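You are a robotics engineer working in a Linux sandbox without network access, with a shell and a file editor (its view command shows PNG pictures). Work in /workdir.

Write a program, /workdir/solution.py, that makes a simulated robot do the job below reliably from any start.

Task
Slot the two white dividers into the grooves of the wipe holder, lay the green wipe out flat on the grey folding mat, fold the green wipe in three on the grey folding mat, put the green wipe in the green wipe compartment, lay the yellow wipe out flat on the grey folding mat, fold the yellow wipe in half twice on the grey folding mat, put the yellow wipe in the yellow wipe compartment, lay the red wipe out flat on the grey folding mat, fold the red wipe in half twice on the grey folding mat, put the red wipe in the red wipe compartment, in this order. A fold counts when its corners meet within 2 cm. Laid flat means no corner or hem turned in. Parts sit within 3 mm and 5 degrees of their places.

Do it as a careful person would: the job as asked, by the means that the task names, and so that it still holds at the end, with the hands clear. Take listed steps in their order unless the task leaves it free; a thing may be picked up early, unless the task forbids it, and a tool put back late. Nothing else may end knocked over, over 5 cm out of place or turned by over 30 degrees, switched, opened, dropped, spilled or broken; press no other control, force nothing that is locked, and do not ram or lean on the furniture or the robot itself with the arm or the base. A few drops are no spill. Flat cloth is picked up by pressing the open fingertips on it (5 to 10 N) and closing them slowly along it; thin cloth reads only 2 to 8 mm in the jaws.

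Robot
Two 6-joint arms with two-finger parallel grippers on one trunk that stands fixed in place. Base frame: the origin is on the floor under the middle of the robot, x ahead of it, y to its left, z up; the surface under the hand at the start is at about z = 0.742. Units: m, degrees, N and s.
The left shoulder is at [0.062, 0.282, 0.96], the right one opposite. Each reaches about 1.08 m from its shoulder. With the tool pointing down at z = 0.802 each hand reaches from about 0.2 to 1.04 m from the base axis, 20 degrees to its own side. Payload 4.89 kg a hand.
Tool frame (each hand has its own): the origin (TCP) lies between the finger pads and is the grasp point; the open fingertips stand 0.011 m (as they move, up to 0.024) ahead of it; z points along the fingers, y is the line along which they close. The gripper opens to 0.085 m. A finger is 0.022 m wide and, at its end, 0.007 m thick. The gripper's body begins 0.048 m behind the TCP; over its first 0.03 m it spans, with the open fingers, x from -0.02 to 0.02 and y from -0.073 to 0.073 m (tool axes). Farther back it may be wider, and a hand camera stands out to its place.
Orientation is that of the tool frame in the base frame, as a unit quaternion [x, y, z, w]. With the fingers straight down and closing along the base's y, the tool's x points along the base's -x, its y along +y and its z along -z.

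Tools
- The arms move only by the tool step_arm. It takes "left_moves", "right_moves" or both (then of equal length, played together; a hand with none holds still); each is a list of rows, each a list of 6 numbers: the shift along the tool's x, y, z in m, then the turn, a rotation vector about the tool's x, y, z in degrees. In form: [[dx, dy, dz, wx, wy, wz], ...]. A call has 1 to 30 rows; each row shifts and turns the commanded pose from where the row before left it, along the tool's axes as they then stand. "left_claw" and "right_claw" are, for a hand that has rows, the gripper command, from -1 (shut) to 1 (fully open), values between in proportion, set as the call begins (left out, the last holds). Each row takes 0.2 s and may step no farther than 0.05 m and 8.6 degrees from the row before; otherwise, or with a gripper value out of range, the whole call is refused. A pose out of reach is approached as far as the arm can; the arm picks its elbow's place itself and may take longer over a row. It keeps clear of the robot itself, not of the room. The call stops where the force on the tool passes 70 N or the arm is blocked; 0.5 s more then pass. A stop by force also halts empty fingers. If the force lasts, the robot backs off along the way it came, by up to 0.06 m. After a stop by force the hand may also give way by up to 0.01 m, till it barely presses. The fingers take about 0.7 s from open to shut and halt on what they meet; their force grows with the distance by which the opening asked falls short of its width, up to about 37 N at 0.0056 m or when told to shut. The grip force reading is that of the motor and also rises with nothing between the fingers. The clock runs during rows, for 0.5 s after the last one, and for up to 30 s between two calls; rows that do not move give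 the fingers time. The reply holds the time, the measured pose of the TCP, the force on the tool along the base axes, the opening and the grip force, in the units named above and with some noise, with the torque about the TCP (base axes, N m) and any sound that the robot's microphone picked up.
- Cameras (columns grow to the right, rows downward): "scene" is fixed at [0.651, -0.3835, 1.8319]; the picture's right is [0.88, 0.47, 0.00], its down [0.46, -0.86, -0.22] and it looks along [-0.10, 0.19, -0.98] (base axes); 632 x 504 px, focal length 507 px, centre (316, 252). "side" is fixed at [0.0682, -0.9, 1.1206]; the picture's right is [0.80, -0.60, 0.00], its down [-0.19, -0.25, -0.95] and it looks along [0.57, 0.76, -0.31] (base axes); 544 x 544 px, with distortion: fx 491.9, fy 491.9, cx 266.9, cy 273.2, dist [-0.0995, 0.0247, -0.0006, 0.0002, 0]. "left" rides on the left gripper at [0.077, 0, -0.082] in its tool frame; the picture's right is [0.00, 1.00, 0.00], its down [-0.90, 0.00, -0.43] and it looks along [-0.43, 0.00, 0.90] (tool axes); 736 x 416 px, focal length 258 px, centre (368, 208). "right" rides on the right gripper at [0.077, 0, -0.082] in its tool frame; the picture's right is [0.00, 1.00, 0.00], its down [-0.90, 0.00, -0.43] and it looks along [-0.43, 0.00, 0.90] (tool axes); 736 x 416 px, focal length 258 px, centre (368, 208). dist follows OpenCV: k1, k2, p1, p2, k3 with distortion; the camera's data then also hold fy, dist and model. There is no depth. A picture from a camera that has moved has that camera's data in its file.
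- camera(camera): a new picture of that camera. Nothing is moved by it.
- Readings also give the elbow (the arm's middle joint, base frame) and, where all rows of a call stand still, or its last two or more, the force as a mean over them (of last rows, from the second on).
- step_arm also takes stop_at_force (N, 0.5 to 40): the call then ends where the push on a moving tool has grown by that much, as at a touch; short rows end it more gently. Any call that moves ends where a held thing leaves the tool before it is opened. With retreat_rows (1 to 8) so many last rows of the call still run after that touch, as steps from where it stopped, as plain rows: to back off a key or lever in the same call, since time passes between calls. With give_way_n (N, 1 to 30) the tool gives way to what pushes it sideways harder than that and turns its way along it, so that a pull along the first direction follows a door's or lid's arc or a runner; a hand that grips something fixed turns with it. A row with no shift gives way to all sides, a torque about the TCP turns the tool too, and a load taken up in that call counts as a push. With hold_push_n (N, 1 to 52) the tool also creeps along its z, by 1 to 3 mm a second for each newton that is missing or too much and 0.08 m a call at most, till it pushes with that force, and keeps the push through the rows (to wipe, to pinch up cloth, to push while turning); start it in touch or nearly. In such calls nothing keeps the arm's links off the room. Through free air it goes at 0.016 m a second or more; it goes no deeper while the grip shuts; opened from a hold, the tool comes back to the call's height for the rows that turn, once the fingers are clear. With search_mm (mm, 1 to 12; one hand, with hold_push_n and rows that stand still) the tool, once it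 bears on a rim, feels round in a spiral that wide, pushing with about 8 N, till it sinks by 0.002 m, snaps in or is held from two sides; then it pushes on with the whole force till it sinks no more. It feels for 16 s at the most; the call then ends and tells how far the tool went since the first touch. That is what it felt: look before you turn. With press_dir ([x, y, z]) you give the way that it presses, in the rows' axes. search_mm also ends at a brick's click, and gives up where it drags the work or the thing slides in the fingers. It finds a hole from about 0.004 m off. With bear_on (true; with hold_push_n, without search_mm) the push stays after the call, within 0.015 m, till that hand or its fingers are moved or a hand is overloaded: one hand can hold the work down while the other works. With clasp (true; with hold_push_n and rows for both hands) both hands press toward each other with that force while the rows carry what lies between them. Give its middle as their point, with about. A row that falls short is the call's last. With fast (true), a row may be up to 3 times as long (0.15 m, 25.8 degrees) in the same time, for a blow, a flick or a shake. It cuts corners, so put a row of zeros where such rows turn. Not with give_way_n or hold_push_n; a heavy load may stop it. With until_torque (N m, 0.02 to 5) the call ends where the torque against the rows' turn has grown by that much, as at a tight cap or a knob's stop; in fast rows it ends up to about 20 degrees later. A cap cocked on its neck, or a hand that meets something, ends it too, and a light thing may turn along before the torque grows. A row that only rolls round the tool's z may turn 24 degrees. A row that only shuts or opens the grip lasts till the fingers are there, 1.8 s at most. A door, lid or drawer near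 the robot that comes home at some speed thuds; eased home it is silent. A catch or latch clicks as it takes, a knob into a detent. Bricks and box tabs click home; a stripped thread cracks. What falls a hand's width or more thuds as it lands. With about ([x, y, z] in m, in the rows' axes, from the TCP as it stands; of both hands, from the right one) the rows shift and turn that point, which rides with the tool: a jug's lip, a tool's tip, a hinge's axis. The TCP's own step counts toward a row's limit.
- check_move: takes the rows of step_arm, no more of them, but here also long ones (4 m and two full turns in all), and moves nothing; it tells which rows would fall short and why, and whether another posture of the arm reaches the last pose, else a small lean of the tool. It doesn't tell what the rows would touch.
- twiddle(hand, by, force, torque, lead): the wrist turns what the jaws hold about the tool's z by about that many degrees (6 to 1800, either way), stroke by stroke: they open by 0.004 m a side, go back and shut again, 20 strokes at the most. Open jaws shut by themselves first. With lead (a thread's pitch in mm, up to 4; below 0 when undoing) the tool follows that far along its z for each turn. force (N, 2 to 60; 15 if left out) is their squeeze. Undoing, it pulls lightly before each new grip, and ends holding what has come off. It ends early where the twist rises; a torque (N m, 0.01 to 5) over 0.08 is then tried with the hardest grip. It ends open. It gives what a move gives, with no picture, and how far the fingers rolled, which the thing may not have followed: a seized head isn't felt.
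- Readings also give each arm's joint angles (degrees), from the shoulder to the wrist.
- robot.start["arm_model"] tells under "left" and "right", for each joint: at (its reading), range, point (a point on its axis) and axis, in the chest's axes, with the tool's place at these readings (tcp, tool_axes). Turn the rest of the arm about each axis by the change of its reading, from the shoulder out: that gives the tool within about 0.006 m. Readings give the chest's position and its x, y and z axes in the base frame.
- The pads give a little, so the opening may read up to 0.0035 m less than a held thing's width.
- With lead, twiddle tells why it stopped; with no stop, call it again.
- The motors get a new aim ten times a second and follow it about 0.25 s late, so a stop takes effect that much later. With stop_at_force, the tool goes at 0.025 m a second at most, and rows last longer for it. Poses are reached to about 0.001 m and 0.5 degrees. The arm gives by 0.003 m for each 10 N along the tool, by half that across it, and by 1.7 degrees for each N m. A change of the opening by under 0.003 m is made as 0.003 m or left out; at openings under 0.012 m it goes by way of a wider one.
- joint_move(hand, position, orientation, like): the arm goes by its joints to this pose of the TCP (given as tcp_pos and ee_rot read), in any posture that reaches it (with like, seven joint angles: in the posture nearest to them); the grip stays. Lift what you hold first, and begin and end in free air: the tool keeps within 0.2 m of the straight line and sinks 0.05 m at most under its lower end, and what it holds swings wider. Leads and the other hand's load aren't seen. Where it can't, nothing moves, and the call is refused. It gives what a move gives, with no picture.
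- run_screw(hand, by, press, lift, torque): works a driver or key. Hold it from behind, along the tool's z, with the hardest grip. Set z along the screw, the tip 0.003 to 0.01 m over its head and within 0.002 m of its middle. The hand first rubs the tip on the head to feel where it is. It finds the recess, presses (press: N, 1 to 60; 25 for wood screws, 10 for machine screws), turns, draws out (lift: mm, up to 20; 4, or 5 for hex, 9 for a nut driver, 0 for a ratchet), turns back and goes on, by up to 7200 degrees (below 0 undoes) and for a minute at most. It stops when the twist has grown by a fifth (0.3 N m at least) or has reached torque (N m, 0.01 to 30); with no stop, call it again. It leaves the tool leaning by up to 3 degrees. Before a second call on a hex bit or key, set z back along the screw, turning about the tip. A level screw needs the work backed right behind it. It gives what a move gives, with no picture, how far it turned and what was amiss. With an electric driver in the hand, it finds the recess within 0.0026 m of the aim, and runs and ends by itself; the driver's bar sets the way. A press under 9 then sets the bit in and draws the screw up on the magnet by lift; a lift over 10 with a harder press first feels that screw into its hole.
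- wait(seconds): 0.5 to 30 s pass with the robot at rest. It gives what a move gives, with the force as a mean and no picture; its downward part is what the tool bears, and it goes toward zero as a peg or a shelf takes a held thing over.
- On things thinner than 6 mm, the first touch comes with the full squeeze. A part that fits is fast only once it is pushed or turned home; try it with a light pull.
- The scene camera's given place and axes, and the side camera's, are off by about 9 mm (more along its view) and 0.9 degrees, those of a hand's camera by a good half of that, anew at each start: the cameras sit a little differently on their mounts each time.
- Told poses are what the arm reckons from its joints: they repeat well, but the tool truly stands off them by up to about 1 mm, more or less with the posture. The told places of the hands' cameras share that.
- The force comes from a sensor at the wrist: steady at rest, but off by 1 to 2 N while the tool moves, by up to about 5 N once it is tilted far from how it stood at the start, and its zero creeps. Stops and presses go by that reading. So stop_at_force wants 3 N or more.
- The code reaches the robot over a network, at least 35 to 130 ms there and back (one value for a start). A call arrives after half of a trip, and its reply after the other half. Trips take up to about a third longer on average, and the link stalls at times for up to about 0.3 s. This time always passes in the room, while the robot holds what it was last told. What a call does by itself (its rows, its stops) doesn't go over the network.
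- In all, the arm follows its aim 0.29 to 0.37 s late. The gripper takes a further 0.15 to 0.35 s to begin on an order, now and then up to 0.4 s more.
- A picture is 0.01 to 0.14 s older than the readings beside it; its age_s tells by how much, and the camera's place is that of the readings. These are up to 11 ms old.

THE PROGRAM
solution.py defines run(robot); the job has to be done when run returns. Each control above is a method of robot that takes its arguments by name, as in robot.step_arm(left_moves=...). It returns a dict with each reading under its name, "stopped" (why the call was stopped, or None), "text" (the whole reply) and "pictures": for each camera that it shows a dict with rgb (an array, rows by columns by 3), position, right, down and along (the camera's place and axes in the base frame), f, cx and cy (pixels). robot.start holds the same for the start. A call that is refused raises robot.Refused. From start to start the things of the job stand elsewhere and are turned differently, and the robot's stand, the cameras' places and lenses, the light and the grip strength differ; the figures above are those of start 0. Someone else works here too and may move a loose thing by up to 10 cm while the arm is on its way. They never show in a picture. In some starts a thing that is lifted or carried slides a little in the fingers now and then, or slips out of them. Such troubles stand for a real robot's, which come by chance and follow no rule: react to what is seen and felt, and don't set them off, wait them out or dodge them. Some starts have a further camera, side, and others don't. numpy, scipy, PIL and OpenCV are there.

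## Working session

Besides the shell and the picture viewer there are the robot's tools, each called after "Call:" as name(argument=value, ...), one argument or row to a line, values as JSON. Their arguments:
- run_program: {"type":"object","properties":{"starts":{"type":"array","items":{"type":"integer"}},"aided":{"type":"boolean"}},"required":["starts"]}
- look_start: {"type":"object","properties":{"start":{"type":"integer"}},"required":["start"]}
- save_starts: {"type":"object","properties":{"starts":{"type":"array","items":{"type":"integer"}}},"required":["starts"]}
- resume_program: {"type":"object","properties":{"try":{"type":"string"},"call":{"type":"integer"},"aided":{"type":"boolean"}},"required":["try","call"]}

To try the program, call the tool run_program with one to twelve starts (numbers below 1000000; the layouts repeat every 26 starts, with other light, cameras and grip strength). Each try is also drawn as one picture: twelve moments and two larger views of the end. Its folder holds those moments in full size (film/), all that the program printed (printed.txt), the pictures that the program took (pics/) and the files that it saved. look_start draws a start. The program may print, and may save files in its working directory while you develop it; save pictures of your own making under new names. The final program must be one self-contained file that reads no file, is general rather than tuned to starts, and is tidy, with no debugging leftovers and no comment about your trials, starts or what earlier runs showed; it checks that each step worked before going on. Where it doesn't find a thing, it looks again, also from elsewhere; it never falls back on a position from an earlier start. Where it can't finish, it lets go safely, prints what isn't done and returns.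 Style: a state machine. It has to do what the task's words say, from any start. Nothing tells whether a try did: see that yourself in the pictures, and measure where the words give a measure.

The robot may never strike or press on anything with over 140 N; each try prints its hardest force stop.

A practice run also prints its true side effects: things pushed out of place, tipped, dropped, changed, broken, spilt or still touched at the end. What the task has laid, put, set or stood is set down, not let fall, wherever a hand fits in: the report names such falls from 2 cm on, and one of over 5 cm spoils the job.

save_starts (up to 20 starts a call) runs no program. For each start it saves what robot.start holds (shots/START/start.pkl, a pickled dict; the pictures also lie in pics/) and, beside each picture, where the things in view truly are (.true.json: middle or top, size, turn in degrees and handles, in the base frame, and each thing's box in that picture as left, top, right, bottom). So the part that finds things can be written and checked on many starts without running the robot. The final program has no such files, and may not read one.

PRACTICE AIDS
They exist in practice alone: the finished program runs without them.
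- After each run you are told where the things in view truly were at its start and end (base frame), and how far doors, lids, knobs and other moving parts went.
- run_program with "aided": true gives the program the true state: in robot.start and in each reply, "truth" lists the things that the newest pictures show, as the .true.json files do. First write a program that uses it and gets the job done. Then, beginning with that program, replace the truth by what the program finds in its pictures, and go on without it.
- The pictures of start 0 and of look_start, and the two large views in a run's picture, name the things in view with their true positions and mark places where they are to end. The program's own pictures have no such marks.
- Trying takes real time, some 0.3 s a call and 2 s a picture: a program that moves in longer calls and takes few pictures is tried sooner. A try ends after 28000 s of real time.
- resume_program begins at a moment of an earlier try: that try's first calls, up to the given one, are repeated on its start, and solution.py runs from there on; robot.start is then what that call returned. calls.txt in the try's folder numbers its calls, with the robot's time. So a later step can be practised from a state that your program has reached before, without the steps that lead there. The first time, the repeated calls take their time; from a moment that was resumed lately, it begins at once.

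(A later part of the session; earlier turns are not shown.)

Call:
run_program(
  starts=[0,1,2,3,4,5,6,7,8,12,14,19],
  aided=true,
)

```text
start 0: the program crashed; ended at 15 s after 13 calls; force stops 0; side effects: none; picture: runs/006_start0/film.png
truly, at the start (base frame, m): white divider middle [0.751, -0.365, 0.78], turned -90.0 degrees; white divider middle [0.795, -0.365, 0.78], turned -90.0 degrees; green wipe middle [0.797, 0.071, 0.754], its own corners [[0.825, 0.111, 0.741], [0.758, 0.168, 0.753], [0.774, -0.025, 0.741], [0.88, 0.017, 0.743]], 29% lying open; grey folding mat top [0.538, -0.005, 0.741], turned -90.0 degrees; green wipe compartment top [0.644, -0.373, 0.744], turned -90.0 degrees; yellow wipe middle [0.503, 0.321, 0.756], its own corners [[0.481, 0.269, 0.741], [0.549, 0.222, 0.754], [0.501, 0.393, 0.744], [0.45, 0.409, 0.741]], 35% lying open; yellow wipe compartment top [0.482, -0.287, 0.744], turned -90.0 degrees; red wipe middle [0.726, 0.407, 0.757], its own corners [[0.687, 0.435, 0.741], [0.633, 0.367, 0.76], [0.809, 0.396, 0.741], [0.765, 0.482, 0.743]], 26% lying open; red wipe compartment top [0.482, -0.459, 0.744], turned -90.0 degrees
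truly, at the end (base frame, m): white divider middle [0.751, -0.365, 0.78], turned -90.0 degrees; white divider middle [0.795, -0.365, 0.78], turned -90.0 degrees; green wipe middle [0.797, 0.071, 0.754], its own corners [[0.825, 0.111, 0.741], [0.758, 0.168, 0.753], [0.774, -0.025, 0.741], [0.88, 0.017, 0.743]], 29% lying open; grey folding mat top [0.538, -0.005, 0.741], turned -90.0 degrees; green wipe compartment top [0.644, -0.373, 0.744], turned -90.0 degrees; yellow wipe middle [0.503, 0.321, 0.756], its own corners [[0.481, 0.269, 0.741], [0.549, 0.222, 0.754], [0.501, 0.393, 0.744], [0.45, 0.409, 0.741]], 35% lying open; yellow wipe compartment top [0.482, -0.287, 0.744], turned -90.0 degrees; red wipe middle [0.726, 0.407, 0.757], its own corners [[0.687, 0.435, 0.741], [0.633, 0.367, 0.76], [0.809, 0.396, 0.741], [0.765, 0.482, 0.743]], 26% lying open; red wipe compartment top [0.482, -0.459, 0.744], turned -90.0 degrees
Traceback (most recent call last):
  File "solution.py", line 760, in run
    f = d.locate(); log('located', f, TRUTH.get('white divider'))
  File "solution.py", line 717, in locate
    cell.travel({"right": pose, "left": cell.parked("left")})
    ~~~~~~~~~~~^^^^^^^^^^^^^^^^^^^^^^^^^^^^^^^^^^^^^^^^^^^^^^
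  File "solution.py", line 566, in travel
    raise StepFailed("a hand did not get to its place")
<run_path>.StepFailed: a hand did not get to its place

start 1: the program crashed; ended at 16 s after 13 calls; force stops 0; side effects: none; picture: runs/006_start1/film.png
truly, at the start (base frame, m): white divider middle [0.751, -0.365, 0.78], turned -90.0 degrees; white divider middle [0.795, -0.365, 0.78], turned -90.0 degrees; green wipe middle [0.838, 0.109, 0.756], its own corners [[0.867, 0.136, 0.741], [0.816, 0.205, 0.761], [0.777, 0.029, 0.741], [0.871, 0.015, 0.743]], 26% lying open; grey folding mat top [0.538, -0.005, 0.741], turned -90.0 degrees; green wipe compartment top [0.644, -0.373, 0.744], turned -90.0 degrees; yellow wipe middle [0.483, 0.298, 0.756], its own corners [[0.459, 0.273, 0.741], [0.521, 0.205, 0.758], [0.55, 0.387, 0.741], [0.451, 0.408, 0.742]], 30% lying open; yellow wipe compartment top [0.482, -0.287, 0.744], turned -90.0 degrees; red wipe middle [0.72, 0.34, 0.755], its own corners [[0.682, 0.363, 0.741], [0.62, 0.293, 0.756], [0.81, 0.3, 0.741], [0.819, 0.416, 0.742]], 33% lying open; red wipe compartment top [0.482, -0.459, 0.744], turned -90.0 degrees
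truly, at the end (base frame, m): white divider middle [0.751, -0.365, 0.78], turned -90.0 degrees; white divider middle [0.795, -0.365, 0.78], turned -90.0 degrees; green wipe middle [0.838, 0.109, 0.756], its own corners [[0.867, 0.136, 0.741], [0.816, 0.205, 0.761], [0.777, 0.029, 0.741], [0.871, 0.015, 0.743]], 26% lying open; grey folding mat top [0.538, -0.005, 0.741], turned -90.0 degrees; green wipe compartment top [0.644, -0.373, 0.744], turned -90.0 degrees; yellow wipe middle [0.483, 0.298, 0.756], its own corners [[0.459, 0.273, 0.741], [0.521, 0.205, 0.758], [0.55, 0.387, 0.741], [0.451, 0.408, 0.742]], 30% lying open; yellow wipe compartment top [0.482, -0.287, 0.744], turned -90.0 degrees; red wipe middle [0.72, 0.34, 0.755], its own corners [[0.682, 0.363, 0.741], [0.62, 0.293, 0.756], [0.81, 0.3, 0.741], [0.819, 0.416, 0.742]], 33% lying open; red wipe compartment top [0.482, -0.459, 0.744], turned -90.0 degrees
Traceback (most recent call last):
  File "solution.py", line 760, in run
    f = d.locate(); log('located', f, TRUTH.get('white divider'))
  File "solution.py", line 717, in locate
    cell.travel({"right": pose, "left": cell.parked("left")})
    ~~~~~~~~~~~^^^^^^^^^^^^^^^^^^^^^^^^^^^^^^^^^^^^^^^^^^^^^^
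  File "solution.py", line 566, in travel
    raise StepFailed("a hand did not get to its place")
<run_path>.StepFailed: a hand did not get to its place

start 2: the program crashed; ended at 15 s after 13 calls; force stops 0; side effects: none; picture: runs/006_start2/film.png
truly, at the start (base frame, m): white divider middle [0.751, -0.465, 0.78], turned -90.0 degrees; white divider middle [0.795, -0.465, 0.78], turned -90.0 degrees; green wipe middle [0.819, -0.05, 0.757], its own corners [[0.842, -0.022, 0.741], [0.789, 0.05, 0.756], [0.741, -0.131, 0.741], [0.886, -0.163, 0.742]], 36% lying open; grey folding mat top [0.538, -0.105, 0.741], turned -90.0 degrees; green wipe compartment top [0.644, -0.473, 0.744], turned -90.0 degrees; yellow wipe middle [0.497, 0.294, 0.757], its own corners [[0.483, 0.26, 0.741], [0.556, 0.209, 0.759], [0.536, 0.397, 0.741], [0.422, 0.389, 0.744]], 30% lying open; yellow wipe compartment top [0.482, -0.387, 0.744], turned -90.0 degrees; red wipe middle [0.749, 0.25, 0.756], its own corners [[0.721, 0.272, 0.741], [0.647, 0.233, 0.752], [0.825, 0.172, 0.741], [0.873, 0.306, 0.744]], 35% lying open; red wipe compartment top [0.482, -0.559, 0.744], turned -90.0 degrees
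truly, at the end (base frame, m): white divider middle [0.751, -0.465, 0.78], turned -90.0 degrees; white divider middle [0.795, -0.465, 0.78], turned -90.0 degrees; green wipe middle [0.819, -0.05, 0.757], its own corners [[0.842, -0.022, 0.741], [0.789, 0.05, 0.756], [0.741, -0.131, 0.741], [0.886, -0.163, 0.742]], 36% lying open; grey folding mat top [0.538, -0.105, 0.741], turned -90.0 degrees; green wipe compartment top [0.644, -0.473, 0.744], turned -90.0 degrees; yellow wipe middle [0.497, 0.294, 0.757], its own corners [[0.483, 0.26, 0.741], [0.556, 0.209, 0.759], [0.536, 0.397, 0.741], [0.422, 0.389, 0.744]], 30% lying open; yellow wipe compartment top [0.482, -0.387, 0.744], turned -90.0 degrees; red wipe middle [0.749, 0.25, 0.756], its own corners [[0.721, 0.272, 0.741], [0.647, 0.233, 0.752], [0.825, 0.172, 0.741], [0.873, 0.306, 0.744]], 35% lying open; red wipe compartment top [0.482, -0.559, 0.744], turned -90.0 degrees
Traceback (most recent call last):
  File "solution.py", line 760, in run
    f = d.locate(); log('located', f, TRUTH.get('white divider'))
  File "solution.py", line 717, in locate
    cell.travel({"right": pose, "left": cell.parked("left")})
    ~~~~~~~~~~~^^^^^^^^^^^^^^^^^^^^^^^^^^^^^^^^^^^^^^^^^^^^^^
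  File "solution.py", line 566, in travel
    raise StepFailed("a hand did not get to its place")
<run_path>.StepFailed: a hand did not get to its place

start 3: the program crashed; ended at 30 s after 29 calls; force stops 0; side effects: none; picture: runs/006_start3/film.png
truly, at the start (base frame, m): white divider middle [0.851, -0.365, 0.78], turned -90.0 degrees; white divider middle [0.895, -0.365, 0.78], turned -90.0 degrees; green wipe middle [0.965, 0.05, 0.755], its own corners [[0.987, 0.089, 0.741], [0.927, 0.143, 0.749], [0.958, -0.041, 0.741], [1.034, -0.049, 0.743]], 30% lying open; grey folding mat top [0.638, -0.005, 0.741], turned -90.0 degrees; green wipe compartment top [0.744, -0.373, 0.744], turned -90.0 degrees; yellow wipe middle [0.571, 0.346, 0.757], its own corners [[0.56, 0.313, 0.741], [0.637, 0.269, 0.752], [0.578, 0.431, 0.741], [0.498, 0.413, 0.741]], 34% lying open; yellow wipe compartment top [0.582, -0.287, 0.744], turned -90.0 degrees; red wipe middle [0.848, 0.358, 0.757], its own corners [[0.817, 0.393, 0.741], [0.754, 0.327, 0.765], [0.925, 0.272, 0.741], [0.938, 0.363, 0.741]], 29% lying open; red wipe compartment top [0.582, -0.459, 0.744], turned -90.0 degrees
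truly, at the end (base frame, m): white divider middle [0.851, -0.365, 0.78], turned -90.0 degrees; white divider middle [0.895, -0.365, 0.78], turned -90.0 degrees; green wipe middle [0.965, 0.05, 0.755], its own corners [[0.987, 0.089, 0.741], [0.927, 0.143, 0.749], [0.958, -0.041, 0.741], [1.034, -0.049, 0.743]], 30% lying open; grey folding mat top [0.638, -0.005, 0.741], turned -90.0 degrees; green wipe compartment top [0.744, -0.373, 0.744], turned -90.0 degrees; yellow wipe middle [0.571, 0.346, 0.757], its own corners [[0.56, 0.313, 0.741], [0.637, 0.269, 0.752], [0.578, 0.431, 0.741], [0.498, 0.413, 0.741]], 34% lying open; yellow wipe compartment top [0.582, -0.287, 0.744], turned -90.0 degrees; red wipe middle [0.848, 0.358, 0.757], its own corners [[0.817, 0.393, 0.741], [0.754, 0.327, 0.765], [0.925, 0.272, 0.741], [0.938, 0.363, 0.741]], 29% lying open; red wipe compartment top [0.582, -0.459, 0.744], turned -90.0 degrees
Traceback (most recent call last):
  File "solution.py", line 760, in run
    f = d.locate(); log('located', f, TRUTH.get('white divider'))
  File "solution.py", line 724, in locate
    raise StepFailed("no standing divider was found")
<run_path>.StepFailed: no standing divider was found

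start 4: the program crashed; ended at 14 s after 13 calls; force stops 0; side effects: none; picture: runs/006_start4/film.png
truly, at the start (base frame, m): white divider middle [0.851, -0.365, 0.78], turned -90.0 degrees; white divider middle [0.895, -0.365, 0.78], turned -90.0 degrees; green wipe middle [0.926, 0.122, 0.756], its own corners [[0.944, 0.152, 0.741], [0.904, 0.22, 0.745], [0.907, 0.028, 0.741], [1.003, 0.082, 0.743]], 28% lying open; grey folding mat top [0.638, -0.005, 0.741], turned -90.0 degrees; green wipe compartment top [0.744, -0.373, 0.744], turned -90.0 degrees; yellow wipe middle [0.618, 0.359, 0.757], its own corners [[0.591, 0.321, 0.741], [0.641, 0.243, 0.759], [0.625, 0.437, 0.741], [0.573, 0.446, 0.741]], 35% lying open; yellow wipe compartment top [0.582, -0.287, 0.744], turned -90.0 degrees; red wipe middle [0.82, 0.34, 0.755], its own corners [[0.782, 0.363, 0.741], [0.72, 0.293, 0.756], [0.91, 0.3, 0.741], [0.919, 0.416, 0.742]], 33% lying open; red wipe compartment top [0.582, -0.459, 0.744], turned -90.0 degrees
truly, at the end (base frame, m): white divider middle [0.851, -0.365, 0.78], turned -90.0 degrees; white divider middle [0.895, -0.365, 0.78], turned -90.0 degrees; green wipe middle [0.926, 0.122, 0.756], its own corners [[0.944, 0.152, 0.741], [0.904, 0.22, 0.745], [0.907, 0.028, 0.741], [1.003, 0.082, 0.743]], 28% lying open; grey folding mat top [0.638, -0.005, 0.741], turned -90.0 degrees; green wipe compartment top [0.744, -0.373, 0.744], turned -90.0 degrees; yellow wipe middle [0.618, 0.359, 0.757], its own corners [[0.591, 0.321, 0.741], [0.641, 0.243, 0.759], [0.625, 0.437, 0.741], [0.573, 0.446, 0.741]], 35% lying open; yellow wipe compartment top [0.582, -0.287, 0.744], turned -90.0 degrees; red wipe middle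 [0.82, 0.34, 0.755], its own corners [[0.782, 0.363, 0.741], [0.72, 0.293, 0.756], [0.91, 0.3, 0.741], [0.919, 0.416, 0.742]], 33% lying open; red wipe compartment top [0.582, -0.459, 0.744], turned -90.0 degrees
Traceback (most recent call last):
  File "solution.py", line 760, in run
    f = d.locate(); log('located', f, TRUTH.get('white divider'))
  File "solution.py", line 717, in locate
    cell.travel({"right": pose, "left": cell.parked("left")})
    ~~~~~~~~~~~^^^^^^^^^^^^^^^^^^^^^^^^^^^^^^^^^^^^^^^^^^^^^^
  File "solution.py", line 566, in travel
    raise StepFailed("a hand did not get to its place")
<run_path>.StepFailed: a hand did not get to its place

start 5: the program crashed; ended at 14 s after 13 calls; force stops 0; side effects: none; picture: runs/006_start5/film.png
truly, at the start (base frame, m): white divider middle [0.801, -0.365, 0.78], turned -90.0 degrees; white divider middle [0.845, -0.365, 0.78], turned -90.0 degrees; green wipe middle [0.883, 0.09, 0.757], its own corners [[0.896, 0.126, 0.741], [0.83, 0.182, 0.761], [0.881, -0.026, 0.75], [0.893, 0.008, 0.741]], 28% lying open; grey folding mat top [0.588, -0.005, 0.741], turned -90.0 degrees; green wipe compartment top [0.694, -0.373, 0.744], turned -90.0 degrees; yellow wipe middle [0.545, 0.321, 0.755], its own corners [[0.543, 0.292, 0.741], [0.601, 0.228, 0.755], [0.515, 0.383, 0.743], [0.524, 0.403, 0.741]], 26% lying open; yellow wipe compartment top [0.532, -0.287, 0.744], turned -90.0 degrees; red wipe middle [0.814, 0.385, 0.754], its own corners [[0.773, 0.41, 0.741], [0.715, 0.346, 0.751], [0.909, 0.335, 0.741], [0.929, 0.454, 0.743]], 33% lying open; red wipe compartment top [0.532, -0.459, 0.744], turned -90.0 degrees
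truly, at the end (base frame, m): white divider middle [0.801, -0.365, 0.78], turned -90.0 degrees; white divider middle [0.845, -0.365, 0.78], turned -90.0 degrees; green wipe middle [0.883, 0.09, 0.757], its own corners [[0.896, 0.126, 0.741], [0.83, 0.182, 0.761], [0.881, -0.026, 0.75], [0.893, 0.008, 0.741]], 28% lying open; grey folding mat top [0.588, -0.005, 0.741], turned -90.0 degrees; green wipe compartment top [0.694, -0.373, 0.744], turned -90.0 degrees; yellow wipe middle [0.545, 0.321, 0.755], its own corners [[0.543, 0.292, 0.741], [0.601, 0.228, 0.755], [0.515, 0.383, 0.743], [0.524, 0.403, 0.741]], 26% lying open; yellow wipe compartment top [0.532, -0.287, 0.744], turned -90.0 degrees; red wipe middle [0.814, 0.385, 0.754], its own corners [[0.773, 0.41, 0.741], [0.715, 0.346, 0.751], [0.909, 0.335, 0.741], [0.929, 0.454, 0.743]], 33% lying open; red wipe compartment top [0.532, -0.459, 0.744], turned -90.0 degrees
Traceback (most recent call last):
  File "solution.py", line 760, in run
    f = d.locate(); log('located', f, TRUTH.get('white divider'))
  File "solution.py", line 717, in locate
    cell.travel({"right": pose, "left": cell.parked("left")})
    ~~~~~~~~~~~^^^^^^^^^^^^^^^^^^^^^^^^^^^^^^^^^^^^^^^^^^^^^^
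  File "solution.py", line 566, in travel
    raise StepFailed("a hand did not get to its place")
<run_path>.StepFailed: a hand did not get to its place

start 6: the program crashed; ended at 14 s after 13 calls; force stops 0; side effects: none; picture: runs/006_start6/film.png
truly, at the start (base frame, m): white divider middle [0.751, -0.465, 0.78], turned -90.0 degrees; white divider middle [0.795, -0.465, 0.78], turned -90.0 degrees; green wipe middle [0.838, 0.014, 0.756], its own corners [[0.86, 0.069, 0.741], [0.805, 0.122, 0.761], [0.812, -0.073, 0.741], [0.88, -0.089, 0.741]], 32% lying open; grey folding mat top [0.538, -0.105, 0.741], turned -90.0 degrees; green wipe compartment top [0.644, -0.473, 0.744], turned -90.0 degrees; yellow wipe middle [0.466, 0.312, 0.755], its own corners [[0.467, 0.275, 0.741], [0.517, 0.207, 0.755], [0.465, 0.385, 0.741], [0.363, 0.395, 0.741]], 39% lying open; yellow wipe compartment top [0.482, -0.387, 0.744], turned -90.0 degrees; red wipe middle [0.72, 0.24, 0.755], its own corners [[0.682, 0.263, 0.741], [0.62, 0.193, 0.756], [0.81, 0.2, 0.741], [0.819, 0.316, 0.742]], 33% lying open; red wipe compartment top [0.482, -0.559, 0.744], turned -90.0 degrees
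truly, at the end (base frame, m): white divider middle [0.751, -0.465, 0.78], turned -90.0 degrees; white divider middle [0.795, -0.465, 0.78], turned -90.0 degrees; green wipe middle [0.838, 0.014, 0.756], its own corners [[0.86, 0.069, 0.741], [0.805, 0.122, 0.761], [0.812, -0.073, 0.741], [0.88, -0.089, 0.741]], 32% lying open; grey folding mat top [0.538, -0.105, 0.741], turned -90.0 degrees; green wipe compartment top [0.644, -0.473, 0.744], turned -90.0 degrees; yellow wipe middle [0.466, 0.312, 0.755], its own corners [[0.467, 0.275, 0.741], [0.517, 0.207, 0.755], [0.465, 0.385, 0.741], [0.363, 0.395, 0.741]], 39% lying open; yellow wipe compartment top [0.482, -0.387, 0.744], turned -90.0 degrees; red wipe middle [0.72, 0.24, 0.755], its own corners [[0.682, 0.263, 0.741], [0.62, 0.193, 0.756], [0.81, 0.2, 0.741], [0.819, 0.316, 0.742]], 33% lying open; red wipe compartment top [0.482, -0.559, 0.744], turned -90.0 degrees
Traceback (most recent call last):
  File "solution.py", line 760, in run
    f = d.locate(); log('located', f, TRUTH.get('white divider'))
  File "solution.py", line 717, in locate
    cell.travel({"right": pose, "left": cell.parked("left")})
    ~~~~~~~~~~~^^^^^^^^^^^^^^^^^^^^^^^^^^^^^^^^^^^^^^^^^^^^^^
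  File "solution.py", line 566, in travel
    raise StepFailed("a hand did not get to its place")
<run_path>.StepFailed: a hand did not get to its place

start 7: the program crashed; ended at 16 s after 13 calls; force stops 0; side effects: none; picture: runs/006_start7/film.png
truly, at the start (base frame, m): white divider middle [0.851, -0.415, 0.78], turned -90.0 degrees; white divider middle [0.895, -0.415, 0.78], turned -90.0 degrees; green wipe middle [0.907, 0.023, 0.755], its own corners [[0.93, 0.065, 0.741], [0.858, 0.117, 0.767], [0.851, -0.068, 0.741], [0.956, -0.08, 0.743]], 30% lying open; grey folding mat top [0.638, -0.055, 0.741], turned -90.0 degrees; green wipe compartment top [0.744, -0.423, 0.744], turned -90.0 degrees; yellow wipe middle [0.571, 0.302, 0.757], its own corners [[0.551, 0.259, 0.741], [0.622, 0.212, 0.751], [0.58, 0.39, 0.742], [0.523, 0.387, 0.741]], 32% lying open; yellow wipe compartment top [0.582, -0.337, 0.744], turned -90.0 degrees; red wipe middle [0.816, 0.343, 0.756], its own corners [[0.774, 0.365, 0.741], [0.72, 0.298, 0.755], [0.907, 0.298, 0.741], [0.914, 0.45, 0.743]], 37% lying open; red wipe compartment top [0.582, -0.509, 0.744], turned -90.0 degrees
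truly, at the end (base frame, m): white divider middle [0.851, -0.415, 0.78], turned -90.0 degrees; white divider middle [0.895, -0.415, 0.78], turned -90.0 degrees; green wipe middle [0.907, 0.023, 0.755], its own corners [[0.93, 0.065, 0.741], [0.858, 0.117, 0.767], [0.851, -0.068, 0.741], [0.956, -0.08, 0.743]], 30% lying open; grey folding mat top [0.638, -0.055, 0.741], turned -90.0 degrees; green wipe compartment top [0.744, -0.423, 0.744], turned -90.0 degrees; yellow wipe middle [0.571, 0.302, 0.757], its own corners [[0.551, 0.259, 0.741], [0.622, 0.212, 0.751], [0.58, 0.39, 0.742], [0.523, 0.387, 0.741]], 32% lying open; yellow wipe compartment top [0.582, -0.337, 0.744], turned -90.0 degrees; red wipe middle [0.816, 0.343, 0.756], its own corners [[0.774, 0.365, 0.741], [0.72, 0.298, 0.755], [0.907, 0.298, 0.741], [0.914, 0.45, 0.743]], 37% lying open; red wipe compartment top [0.582, -0.509, 0.744], turned -90.0 degrees
Traceback (most recent call last):
  File "solution.py", line 760, in run
    f = d.locate(); log('located', f, TRUTH.get('white divider'))
  File "solution.py", line 717, in locate
    cell.travel({"right": pose, "left": cell.parked("left")})
    ~~~~~~~~~~~^^^^^^^^^^^^^^^^^^^^^^^^^^^^^^^^^^^^^^^^^^^^^^
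  File "solution.py", line 566, in travel
    raise StepFailed("a hand did not get to its place")
<run_path>.StepFailed: a hand did not get to its place

start 8: the program crashed; ended at 30 s after 31 calls; force stops 0; side effects: none; picture: runs/006_start8/film.png
truly, at the start (base frame, m): white divider middle [0.701, -0.315, 0.78], turned -90.0 degrees; white divider middle [0.745, -0.315, 0.78], turned -90.0 degrees; green wipe middle [0.755, 0.122, 0.756], its own corners [[0.782, 0.16, 0.741], [0.712, 0.221, 0.763], [0.699, 0.025, 0.741], [0.831, 0.019, 0.745]], 33% lying open; grey folding mat top [0.488, 0.045, 0.741], turned -90.0 degrees; green wipe compartment top [0.594, -0.323, 0.744], turned -90.0 degrees; yellow wipe middle [0.431, 0.362, 0.756], its own corners [[0.416, 0.325, 0.741], [0.477, 0.258, 0.759], [0.478, 0.458, 0.741], [0.368, 0.451, 0.741]], 34% lying open; yellow wipe compartment top [0.432, -0.237, 0.744], turned -90.0 degrees; red wipe middle [0.689, 0.459, 0.755], its own corners [[0.654, 0.463, 0.741], [0.623, 0.381, 0.756], [0.783, 0.444, 0.741], [0.747, 0.572, 0.742]], 36% lying open; red wipe compartment top [0.432, -0.409, 0.744], turned -90.0 degrees
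truly, at the end (base frame, m): white divider middle [0.701, -0.315, 0.78], turned -90.0 degrees; white divider middle [0.745, -0.315, 0.78], turned -90.0 degrees; green wipe middle [0.755, 0.122, 0.756], its own corners [[0.782, 0.16, 0.741], [0.712, 0.221, 0.763], [0.699, 0.025, 0.741], [0.831, 0.019, 0.745]], 33% lying open; grey folding mat top [0.488, 0.045, 0.741], turned -90.0 degrees; green wipe compartment top [0.594, -0.323, 0.744], turned -90.0 degrees; yellow wipe middle [0.431, 0.362, 0.756], its own corners [[0.416, 0.325, 0.741], [0.477, 0.258, 0.759], [0.478, 0.458, 0.741], [0.368, 0.451, 0.741]], 34% lying open; yellow wipe compartment top [0.432, -0.237, 0.744], turned -90.0 degrees; red wipe middle [0.689, 0.459, 0.755], its own corners [[0.654, 0.463, 0.741], [0.623, 0.381, 0.756], [0.783, 0.444, 0.741], [0.747, 0.572, 0.742]], 36% lying open; red wipe compartment top [0.432, -0.409, 0.744], turned -90.0 degrees
Traceback (most recent call last):
  File "solution.py", line 760, in run
    f = d.locate(); log('located', f, TRUTH.get('white divider'))
  File "solution.py", line 724, in locate
    raise StepFailed("no standing divider was found")
<run_path>.StepFailed: no standing divider was found

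start 12: the program crashed; ended at 15 s after 13 calls; force stops 0; side effects: none; picture: runs/006_start12/film.png
truly, at the start (base frame, m): white divider middle [0.801, -0.465, 0.78], turned -90.0 degrees; white divider middle [0.845, -0.465, 0.78], turned -90.0 degrees; green wipe middle [0.867, -0.039, 0.754], its own corners [[0.888, 0.01, 0.743], [0.821, 0.057, 0.749], [0.807, -0.134, 0.741], [0.923, -0.116, 0.741]], 39% lying open; grey folding mat top [0.588, -0.105, 0.741], turned -90.0 degrees; green wipe compartment top [0.694, -0.473, 0.744], turned -90.0 degrees; yellow wipe middle [0.526, 0.202, 0.757], its own corners [[0.503, 0.173, 0.742], [0.561, 0.104, 0.761], [0.592, 0.272, 0.741], [0.49, 0.306, 0.741]], 36% lying open; yellow wipe compartment top [0.532, -0.387, 0.744], turned -90.0 degrees; red wipe middle [0.819, 0.264, 0.756], its own corners [[0.78, 0.291, 0.741], [0.719, 0.223, 0.761], [0.906, 0.253, 0.741], [0.862, 0.34, 0.743]], 27% lying open; red wipe compartment top [0.532, -0.559, 0.744], turned -90.0 degrees
truly, at the end (base frame, m): white divider middle [0.801, -0.465, 0.78], turned -90.0 degrees; white divider middle [0.845, -0.465, 0.78], turned -90.0 degrees; green wipe middle [0.867, -0.039, 0.754], its own corners [[0.888, 0.01, 0.743], [0.821, 0.057, 0.749], [0.807, -0.134, 0.741], [0.923, -0.116, 0.741]], 39% lying open; grey folding mat top [0.588, -0.105, 0.741], turned -90.0 degrees; green wipe compartment top [0.694, -0.473, 0.744], turned -90.0 degrees; yellow wipe middle [0.526, 0.202, 0.757], its own corners [[0.503, 0.173, 0.742], [0.561, 0.104, 0.761], [0.592, 0.272, 0.741], [0.49, 0.306, 0.741]], 36% lying open; yellow wipe compartment top [0.532, -0.387, 0.744], turned -90.0 degrees; red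 wipe middle [0.819, 0.264, 0.756], its own corners [[0.78, 0.291, 0.741], [0.719, 0.223, 0.761], [0.906, 0.253, 0.741], [0.862, 0.34, 0.743]], 27% lying open; red wipe compartment top [0.532, -0.559, 0.744], turned -90.0 degrees
Traceback (most recent call last):
  File "solution.py", line 760, in run
    f = d.locate(); log('located', f, TRUTH.get('white divider'))
  File "solution.py", line 717, in locate
    cell.travel({"right": pose, "left": cell.parked("left")})
    ~~~~~~~~~~~^^^^^^^^^^^^^^^^^^^^^^^^^^^^^^^^^^^^^^^^^^^^^^
  File "solution.py", line 566, in travel
    raise StepFailed("a hand did not get to its place")
<run_path>.StepFailed: a hand did not get to its place

start 14: the program crashed; ended at 14 s after 13 calls; force stops 0; side effects: none; picture: runs/006_start14/film.png
truly, at the start (base frame, m): white divider middle [0.901, -0.465, 0.78], turned -90.0 degrees; white divider middle [0.945, -0.465, 0.78], turned -90.0 degrees; green wipe middle [0.985, -0.047, 0.755], its own corners [[1.002, -0.011, 0.741], [0.937, 0.05, 0.761], [0.932, -0.134, 0.741], [1.046, -0.155, 0.744]], 32% lying open; grey folding mat top [0.688, -0.105, 0.741], turned -90.0 degrees; green wipe compartment top [0.794, -0.473, 0.744], turned -90.0 degrees; yellow wipe middle [0.605, 0.198, 0.759], its own corners [[0.567, 0.158, 0.741], [0.629, 0.104, 0.762], [0.689, 0.259, 0.741], [0.578, 0.287, 0.743]], 27% lying open; yellow wipe compartment top [0.632, -0.387, 0.744], turned -90.0 degrees; red wipe middle [0.891, 0.246, 0.757], its own corners [[0.861, 0.263, 0.741], [0.792, 0.205, 0.75], [0.973, 0.23, 0.742], [0.987, 0.302, 0.741]], 34% lying open; red wipe compartment top [0.632, -0.559, 0.744], turned -90.0 degrees
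truly, at the end (base frame, m): white divider middle [0.901, -0.465, 0.78], turned -90.0 degrees; white divider middle [0.945, -0.465, 0.78], turned -90.0 degrees; green wipe middle [0.985, -0.047, 0.755], its own corners [[1.002, -0.011, 0.741], [0.937, 0.05, 0.761], [0.932, -0.134, 0.741], [1.046, -0.155, 0.744]], 32% lying open; grey folding mat top [0.688, -0.105, 0.741], turned -90.0 degrees; green wipe compartment top [0.794, -0.473, 0.744], turned -90.0 degrees; yellow wipe middle [0.605, 0.198, 0.759], its own corners [[0.567, 0.158, 0.741], [0.629, 0.104, 0.762], [0.689, 0.259, 0.741], [0.578, 0.287, 0.743]], 27% lying open; yellow wipe compartment top [0.632, -0.387, 0.744], turned -90.0 degrees; red wipe middle [0.891, 0.246, 0.757], its own corners [[0.861, 0.263, 0.741], [0.792, 0.205, 0.75], [0.973, 0.23, 0.742], [0.987, 0.302, 0.741]], 34% lying open; red wipe compartment top [0.632, -0.559, 0.744], turned -90.0 degrees
Traceback (most recent call last):
  File "solution.py", line 760, in run
    f = d.locate(); log('located', f, TRUTH.get('white divider'))
  File "solution.py", line 717, in locate
    cell.travel({"right": pose, "left": cell.parked("left")})
    ~~~~~~~~~~~^^^^^^^^^^^^^^^^^^^^^^^^^^^^^^^^^^^^^^^^^^^^^^
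  File "solution.py", line 566, in travel
    raise StepFailed("a hand did not get to its place")
<run_path>.StepFailed: a hand did not get to its place

start 19: the program crashed; ended at 16 s after 13 calls; force stops 0; side effects: none; picture: runs/006_start19/film.png
truly, at the start (base frame, m): white divider middle [0.851, -0.465, 0.78], turned -90.0 degrees; white divider middle [0.895, -0.465, 0.78], turned -90.0 degrees; green wipe middle [0.969, -0.031, 0.754], its own corners [[0.974, 0.008, 0.741], [0.905, 0.052, 0.756], [0.936, -0.126, 0.741], [1.061, -0.133, 0.742]], 34% lying open; grey folding mat top [0.638, -0.105, 0.741], turned -90.0 degrees; green wipe compartment top [0.744, -0.473, 0.744], turned -90.0 degrees; yellow wipe middle [0.587, 0.192, 0.756], its own corners [[0.573, 0.159, 0.741], [0.631, 0.101, 0.753], [0.638, 0.287, 0.741], [0.495, 0.291, 0.743]], 34% lying open; yellow wipe compartment top [0.582, -0.387, 0.744], turned -90.0 degrees; red wipe middle [0.883, 0.249, 0.755], its own corners [[0.842, 0.275, 0.741], [0.783, 0.221, 0.748], [0.967, 0.188, 0.741], [0.972, 0.299, 0.741]], 37% lying open; red wipe compartment top [0.582, -0.559, 0.744], turned -90.0 degrees
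truly, at the end (base frame, m): white divider middle [0.851, -0.465, 0.78], turned -90.0 degrees; white divider middle [0.895, -0.465, 0.78], turned -90.0 degrees; green wipe middle [0.969, -0.031, 0.754], its own corners [[0.974, 0.008, 0.741], [0.905, 0.052, 0.756], [0.936, -0.126, 0.741], [1.061, -0.133, 0.742]], 34% lying open; grey folding mat top [0.638, -0.105, 0.741], turned -90.0 degrees; green wipe compartment top [0.744, -0.473, 0.744], turned -90.0 degrees; yellow wipe middle [0.587, 0.192, 0.756], its own corners [[0.573, 0.159, 0.741], [0.631, 0.101, 0.753], [0.638, 0.287, 0.741], [0.495, 0.291, 0.743]], 34% lying open; yellow wipe compartment top [0.582, -0.387, 0.744], turned -90.0 degrees; red wipe middle [0.883, 0.249, 0.755], its own corners [[0.842, 0.275, 0.741], [0.783, 0.221, 0.748], [0.967, 0.188, 0.741], [0.972, 0.299, 0.741]], 37% lying open; red wipe compartment top [0.582, -0.559, 0.744], turned -90.0 degrees
Traceback (most recent call last):
  File "solution.py", line 760, in run
    f = d.locate(); log('located', f, TRUTH.get('white divider'))
  File "solution.py", line 717, in locate
    cell.travel({"right": pose, "left": cell.parked("left")})
    ~~~~~~~~~~~^^^^^^^^^^^^^^^^^^^^^^^^^^^^^^^^^^^^^^^^^^^^^^
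  File "solution.py", line 566, in travel
    raise StepFailed("a hand did not get to its place")
<run_path>.StepFailed: a hand did not get to its place
```

```bash
cd /workdir; cut -c1-330 runs/006_start0/log.txt; for i in 1 2 3 4 5 6 7 8 12 14 19; do stat -c '%w' runs/006_start$i/log.txt | cut -c12-19; grep -h -E "survey|TRUE" runs/006_start$i/log.txt | cut -c1-160; done;  grep -h -E "divider" runs/006_start[38]/log.txt | cut -c1-250
```

```text
[    2]   t=1.6 (1.6s, real 2.3) l [0.48, 0.4202, 1.0502] e0 F[0.3, -0.3, 0.0] o0.0853 r [0.4799, -0.4201, 1.0498] e0 F[-0.3, 0.9, 0.4] o0.0853 {'fast': True}  
[    4] look 1 scene
[    9]   t=5.3 (3.7s, real 4.3) l [0.5315, -0.0037, 1.1092] e1 F[0.4, -0.6, 0.0] o0.0853 r [0.5547, -0.3728, 1.0184] e1 F[-0.1, 0.8, 0.4] o0.0853 {'fast': True}  
[   10] look 2 left
[   11] look 3 right
[   13]   t=7.3 (2.0s, real 2.2) l [0.5438, -0.1046, 0.9586] e1 F[0.1, -0.2, 0.3] o0.0853 r [0.5661, -0.4849, 0.8985] e1 F[0.0, 0.9, 0.4] o0.0853 {'fast': True}  
[   15] look 4 left
[   16] look 5 right
[   19]   t=11.0 (3.7s, real 3.8) l [0.5136, 0.0783, 0.9196] e1 F[0.1, -0.5, 0.4] o0.0853 r [0.5661, -0.358, 0.8786] e1 F[-0.2, 0.7, 0.5] o0.0853 {'fast': True}  
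[   20] look 6 left
[   22] look 7 right
[   23] survey Frame(origin=array([ 0.572 , -0.3731]), turn=np.float64(0.023436709610924426)) Frame(origin=array([ 0.537 , -0.0047]), turn=np.float64(0.006895503610166701)) {'left': [0.2, 1.7, 2.3, -1.2, -1.6, -0.7, -1.4], 'right': [-1.3, -0.4, -4.0, -13.1, -8.6, 5.6, -2.3], 'scene': [0.3, -3.3, 1.4, -1.4, -2.6, 3.3, -0.8]} 0.00
[   23] TRUE mat [0.538, -0.005, 0.741] [0.644, -0.373, 0.744]
[   27]   t=14.4 (3.4s, real 3.8) r [0.5966, -0.3588, 0.9134] e191 F[-1.3, 0.5, 2.2] o0.0853 l [0.5047, 0.1624, 0.9526] e272 F[0.1, -0.7, 0.1] o0.0853 {'fast': True}  ['right hand out of reach, approached as far as the arm can: row 6 (row 6: joint 6 at its end (1 is at the shoulder); short by 0.009 m and 14.0 degrees)']
[   28]   t=15.3 (0.9s, real 1.8) r [0.5967, -0.3575, 0.9131] e191 F[-1.7, 0.2, 2.1] o0.0853 l [0.503, 0.1837, 0.961] e249 F[0.4, 0.1, 0.1] o0.0853 {'fast': True}  ['right hand out of reach, approached as far as the arm can: row 1 (row 1: joint 6 at its end (1 is at the shoulder); short by 0.015 m and 24.0 degrees)']
14:11:35
[   22] survey Frame(origin=array([ 0.5723, -0.3734]), turn=np.float64(-0.09383924876962747)) Frame(origin=array([ 0.538 , -0.0046]), turn=np.float64(-0.0949711
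[   22] TRUE mat [0.538, -0.005, 0.741] [0.644, -0.373, 0.744]
14:11:34
[   23] survey Frame(origin=array([ 0.5737, -0.4722]), turn=np.float64(0.05509998607829658)) Frame(origin=array([ 0.538 , -0.1052]), turn=np.float64(0.073604086
[   23] TRUE mat [0.538, -0.105, 0.741] [0.644, -0.473, 0.744]
14:11:35
[   20] survey Frame(origin=array([ 0.6744, -0.3727]), turn=np.float64(0.1726105458817582)) Frame(origin=array([ 0.6383, -0.0045]), turn=np.float64(0.1660944395
[   20] TRUE mat [0.638, -0.005, 0.741] [0.744, -0.373, 0.744]
14:11:34
[   21] survey Frame(origin=array([ 0.6738, -0.373 ]), turn=np.float64(0.21955178379466933)) Frame(origin=array([ 0.6373, -0.0055]), turn=np.float64(0.204563168
[   21] TRUE mat [0.638, -0.005, 0.741] [0.744, -0.373, 0.744]
14:11:38
[   24] survey Frame(origin=array([ 0.6224, -0.3739]), turn=np.float64(-0.012282872562553037)) Frame(origin=array([ 0.5875, -0.0045]), turn=np.float64(-0.056976
[   24] TRUE mat [0.588, -0.005, 0.741] [0.694, -0.373, 0.744]
14:12:28
[   18] survey Frame(origin=array([ 0.572 , -0.4727]), turn=np.float64(-0.06828431703071645)) Frame(origin=array([ 0.5377, -0.104 ]), turn=np.float64(-0.1715585
[   18] TRUE mat [0.538, -0.105, 0.741] [0.644, -0.473, 0.744]
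14:12:34
[   20] survey Frame(origin=array([ 0.6718, -0.4233]), turn=np.float64(-0.09498743193908601)) Frame(origin=array([ 0.6373, -0.0548]), turn=np.float64(-0.0917116
[   20] TRUE mat [0.638, -0.055, 0.741] [0.744, -0.423, 0.744]
14:12:34
[   18] survey Frame(origin=array([ 0.5233, -0.3224]), turn=np.float64(-0.06242123447479643)) Frame(origin=array([0.4886, 0.0453]), turn=np.float64(0.0421197198
[   18] TRUE mat [0.488, 0.045, 0.741] [0.594, -0.323, 0.744]
14:12:33
[   19] survey Frame(origin=array([ 0.6238, -0.4732]), turn=np.float64(0.022519990643752354)) Frame(origin=array([ 0.5885, -0.1051]), turn=np.float64(0.00278582
[   19] TRUE mat [0.588, -0.105, 0.741] [0.694, -0.473, 0.744]
14:12:32
[   18] survey Frame(origin=array([ 0.7244, -0.4729]), turn=np.float64(-0.029581552831748726)) Frame(origin=array([ 0.689 , -0.1051]), turn=np.float64(0.0479297
[   18] TRUE mat [0.688, -0.105, 0.741] [0.794, -0.473, 0.744]
14:12:36
[   19] survey Frame(origin=array([ 0.6728, -0.4722]), turn=np.float64(-0.19202962924398653)) Frame(origin=array([ 0.639 , -0.1041]), turn=np.float64(-0.2000858
[   19] TRUE mat [0.638, -0.105, 0.741] [0.744, -0.473, 0.744]
[   26] dividers [Frame(origin=array([ 0.8485, -0.3643]), turn=90.0), Frame(origin=array([ 0.903 , -0.3643]), turn=90.0)]
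[   30] trace_divider Frame(origin=array([ 0.8518, -0.3643]), turn=np.float64(90.14460753815216)) [False  True] 0.16410556935927903
[   32] trace_divider Frame(origin=array([ 0.8964, -0.3643]), turn=np.float64(90.19560659473832)) [False  True] 0.16409925114773316
[   37] dividers [Frame(origin=array([ 0.844 , -0.3635]), turn=90.0), Frame(origin=array([ 0.8965, -0.3635]), turn=90.0)]
[   40] trace_divider Frame(origin=array([ 0.8519, -0.3635]), turn=np.float64(90.21865778732435)) [False  True] 0.16411751452746634
[   43] trace_divider Frame(origin=array([ 0.8962, -0.3635]), turn=np.float64(90.11013034373498)) [False  True] 0.16401395715044645
[   47] dividers []
[   52] dividers [Frame(origin=array([ 0.9058, -0.375 ]), turn=82.73674992810751)]
[   56] trace_divider Frame(origin=array([ 0.8966, -0.374 ]), turn=np.float64(89.63422169637953)) [False  True] 0.1639860486098588
[   23] dividers [Frame(origin=array([ 0.75  , -0.3147]), turn=90.0), Frame(origin=array([ 0.6955, -0.3148]), turn=90.0)]
[   26] trace_divider Frame(origin=array([ 0.7011, -0.3148]), turn=np.float64(89.91697232818)) [False  True] 0.16430792551329532
[   28] trace_divider Frame(origin=array([ 0.7454, -0.3147]), turn=np.float64(89.95017285750062)) [False  True] 0.16441825255852335
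[   32] dividers [Frame(origin=array([ 0.7455, -0.3088]), turn=90.0), Frame(origin=array([ 0.7013, -0.3086]), turn=90.59680136770348)]
[   35] trace_divider Frame(origin=array([ 0.7015, -0.3086]), turn=np.float64(89.92675404152297)) [False  True] 0.15874084219957404
[   37] trace_divider Frame(origin=array([ 0.7454, -0.3087]), turn=np.float64(89.95383168032956)) [False  True] 0.1597019071403201
[   41] dividers []
[   45] dividers [Frame(origin=array([ 0.7522, -0.3238]), turn=84.6990884923027), Frame(origin=array([ 0.7068, -0.3405]), turn=84.99934878006391)]
[   48] trace_divider Frame(origin=array([ 0.7013, -0.34  ]), turn=np.float64(89.93392693486967)) [False False] 0.16085055553920327
[   50] trace_divider Frame(origin=array([ 0.7453, -0.3232]), turn=np.float64(89.90111376249487)) [False  True] 0.1643440387927846
```

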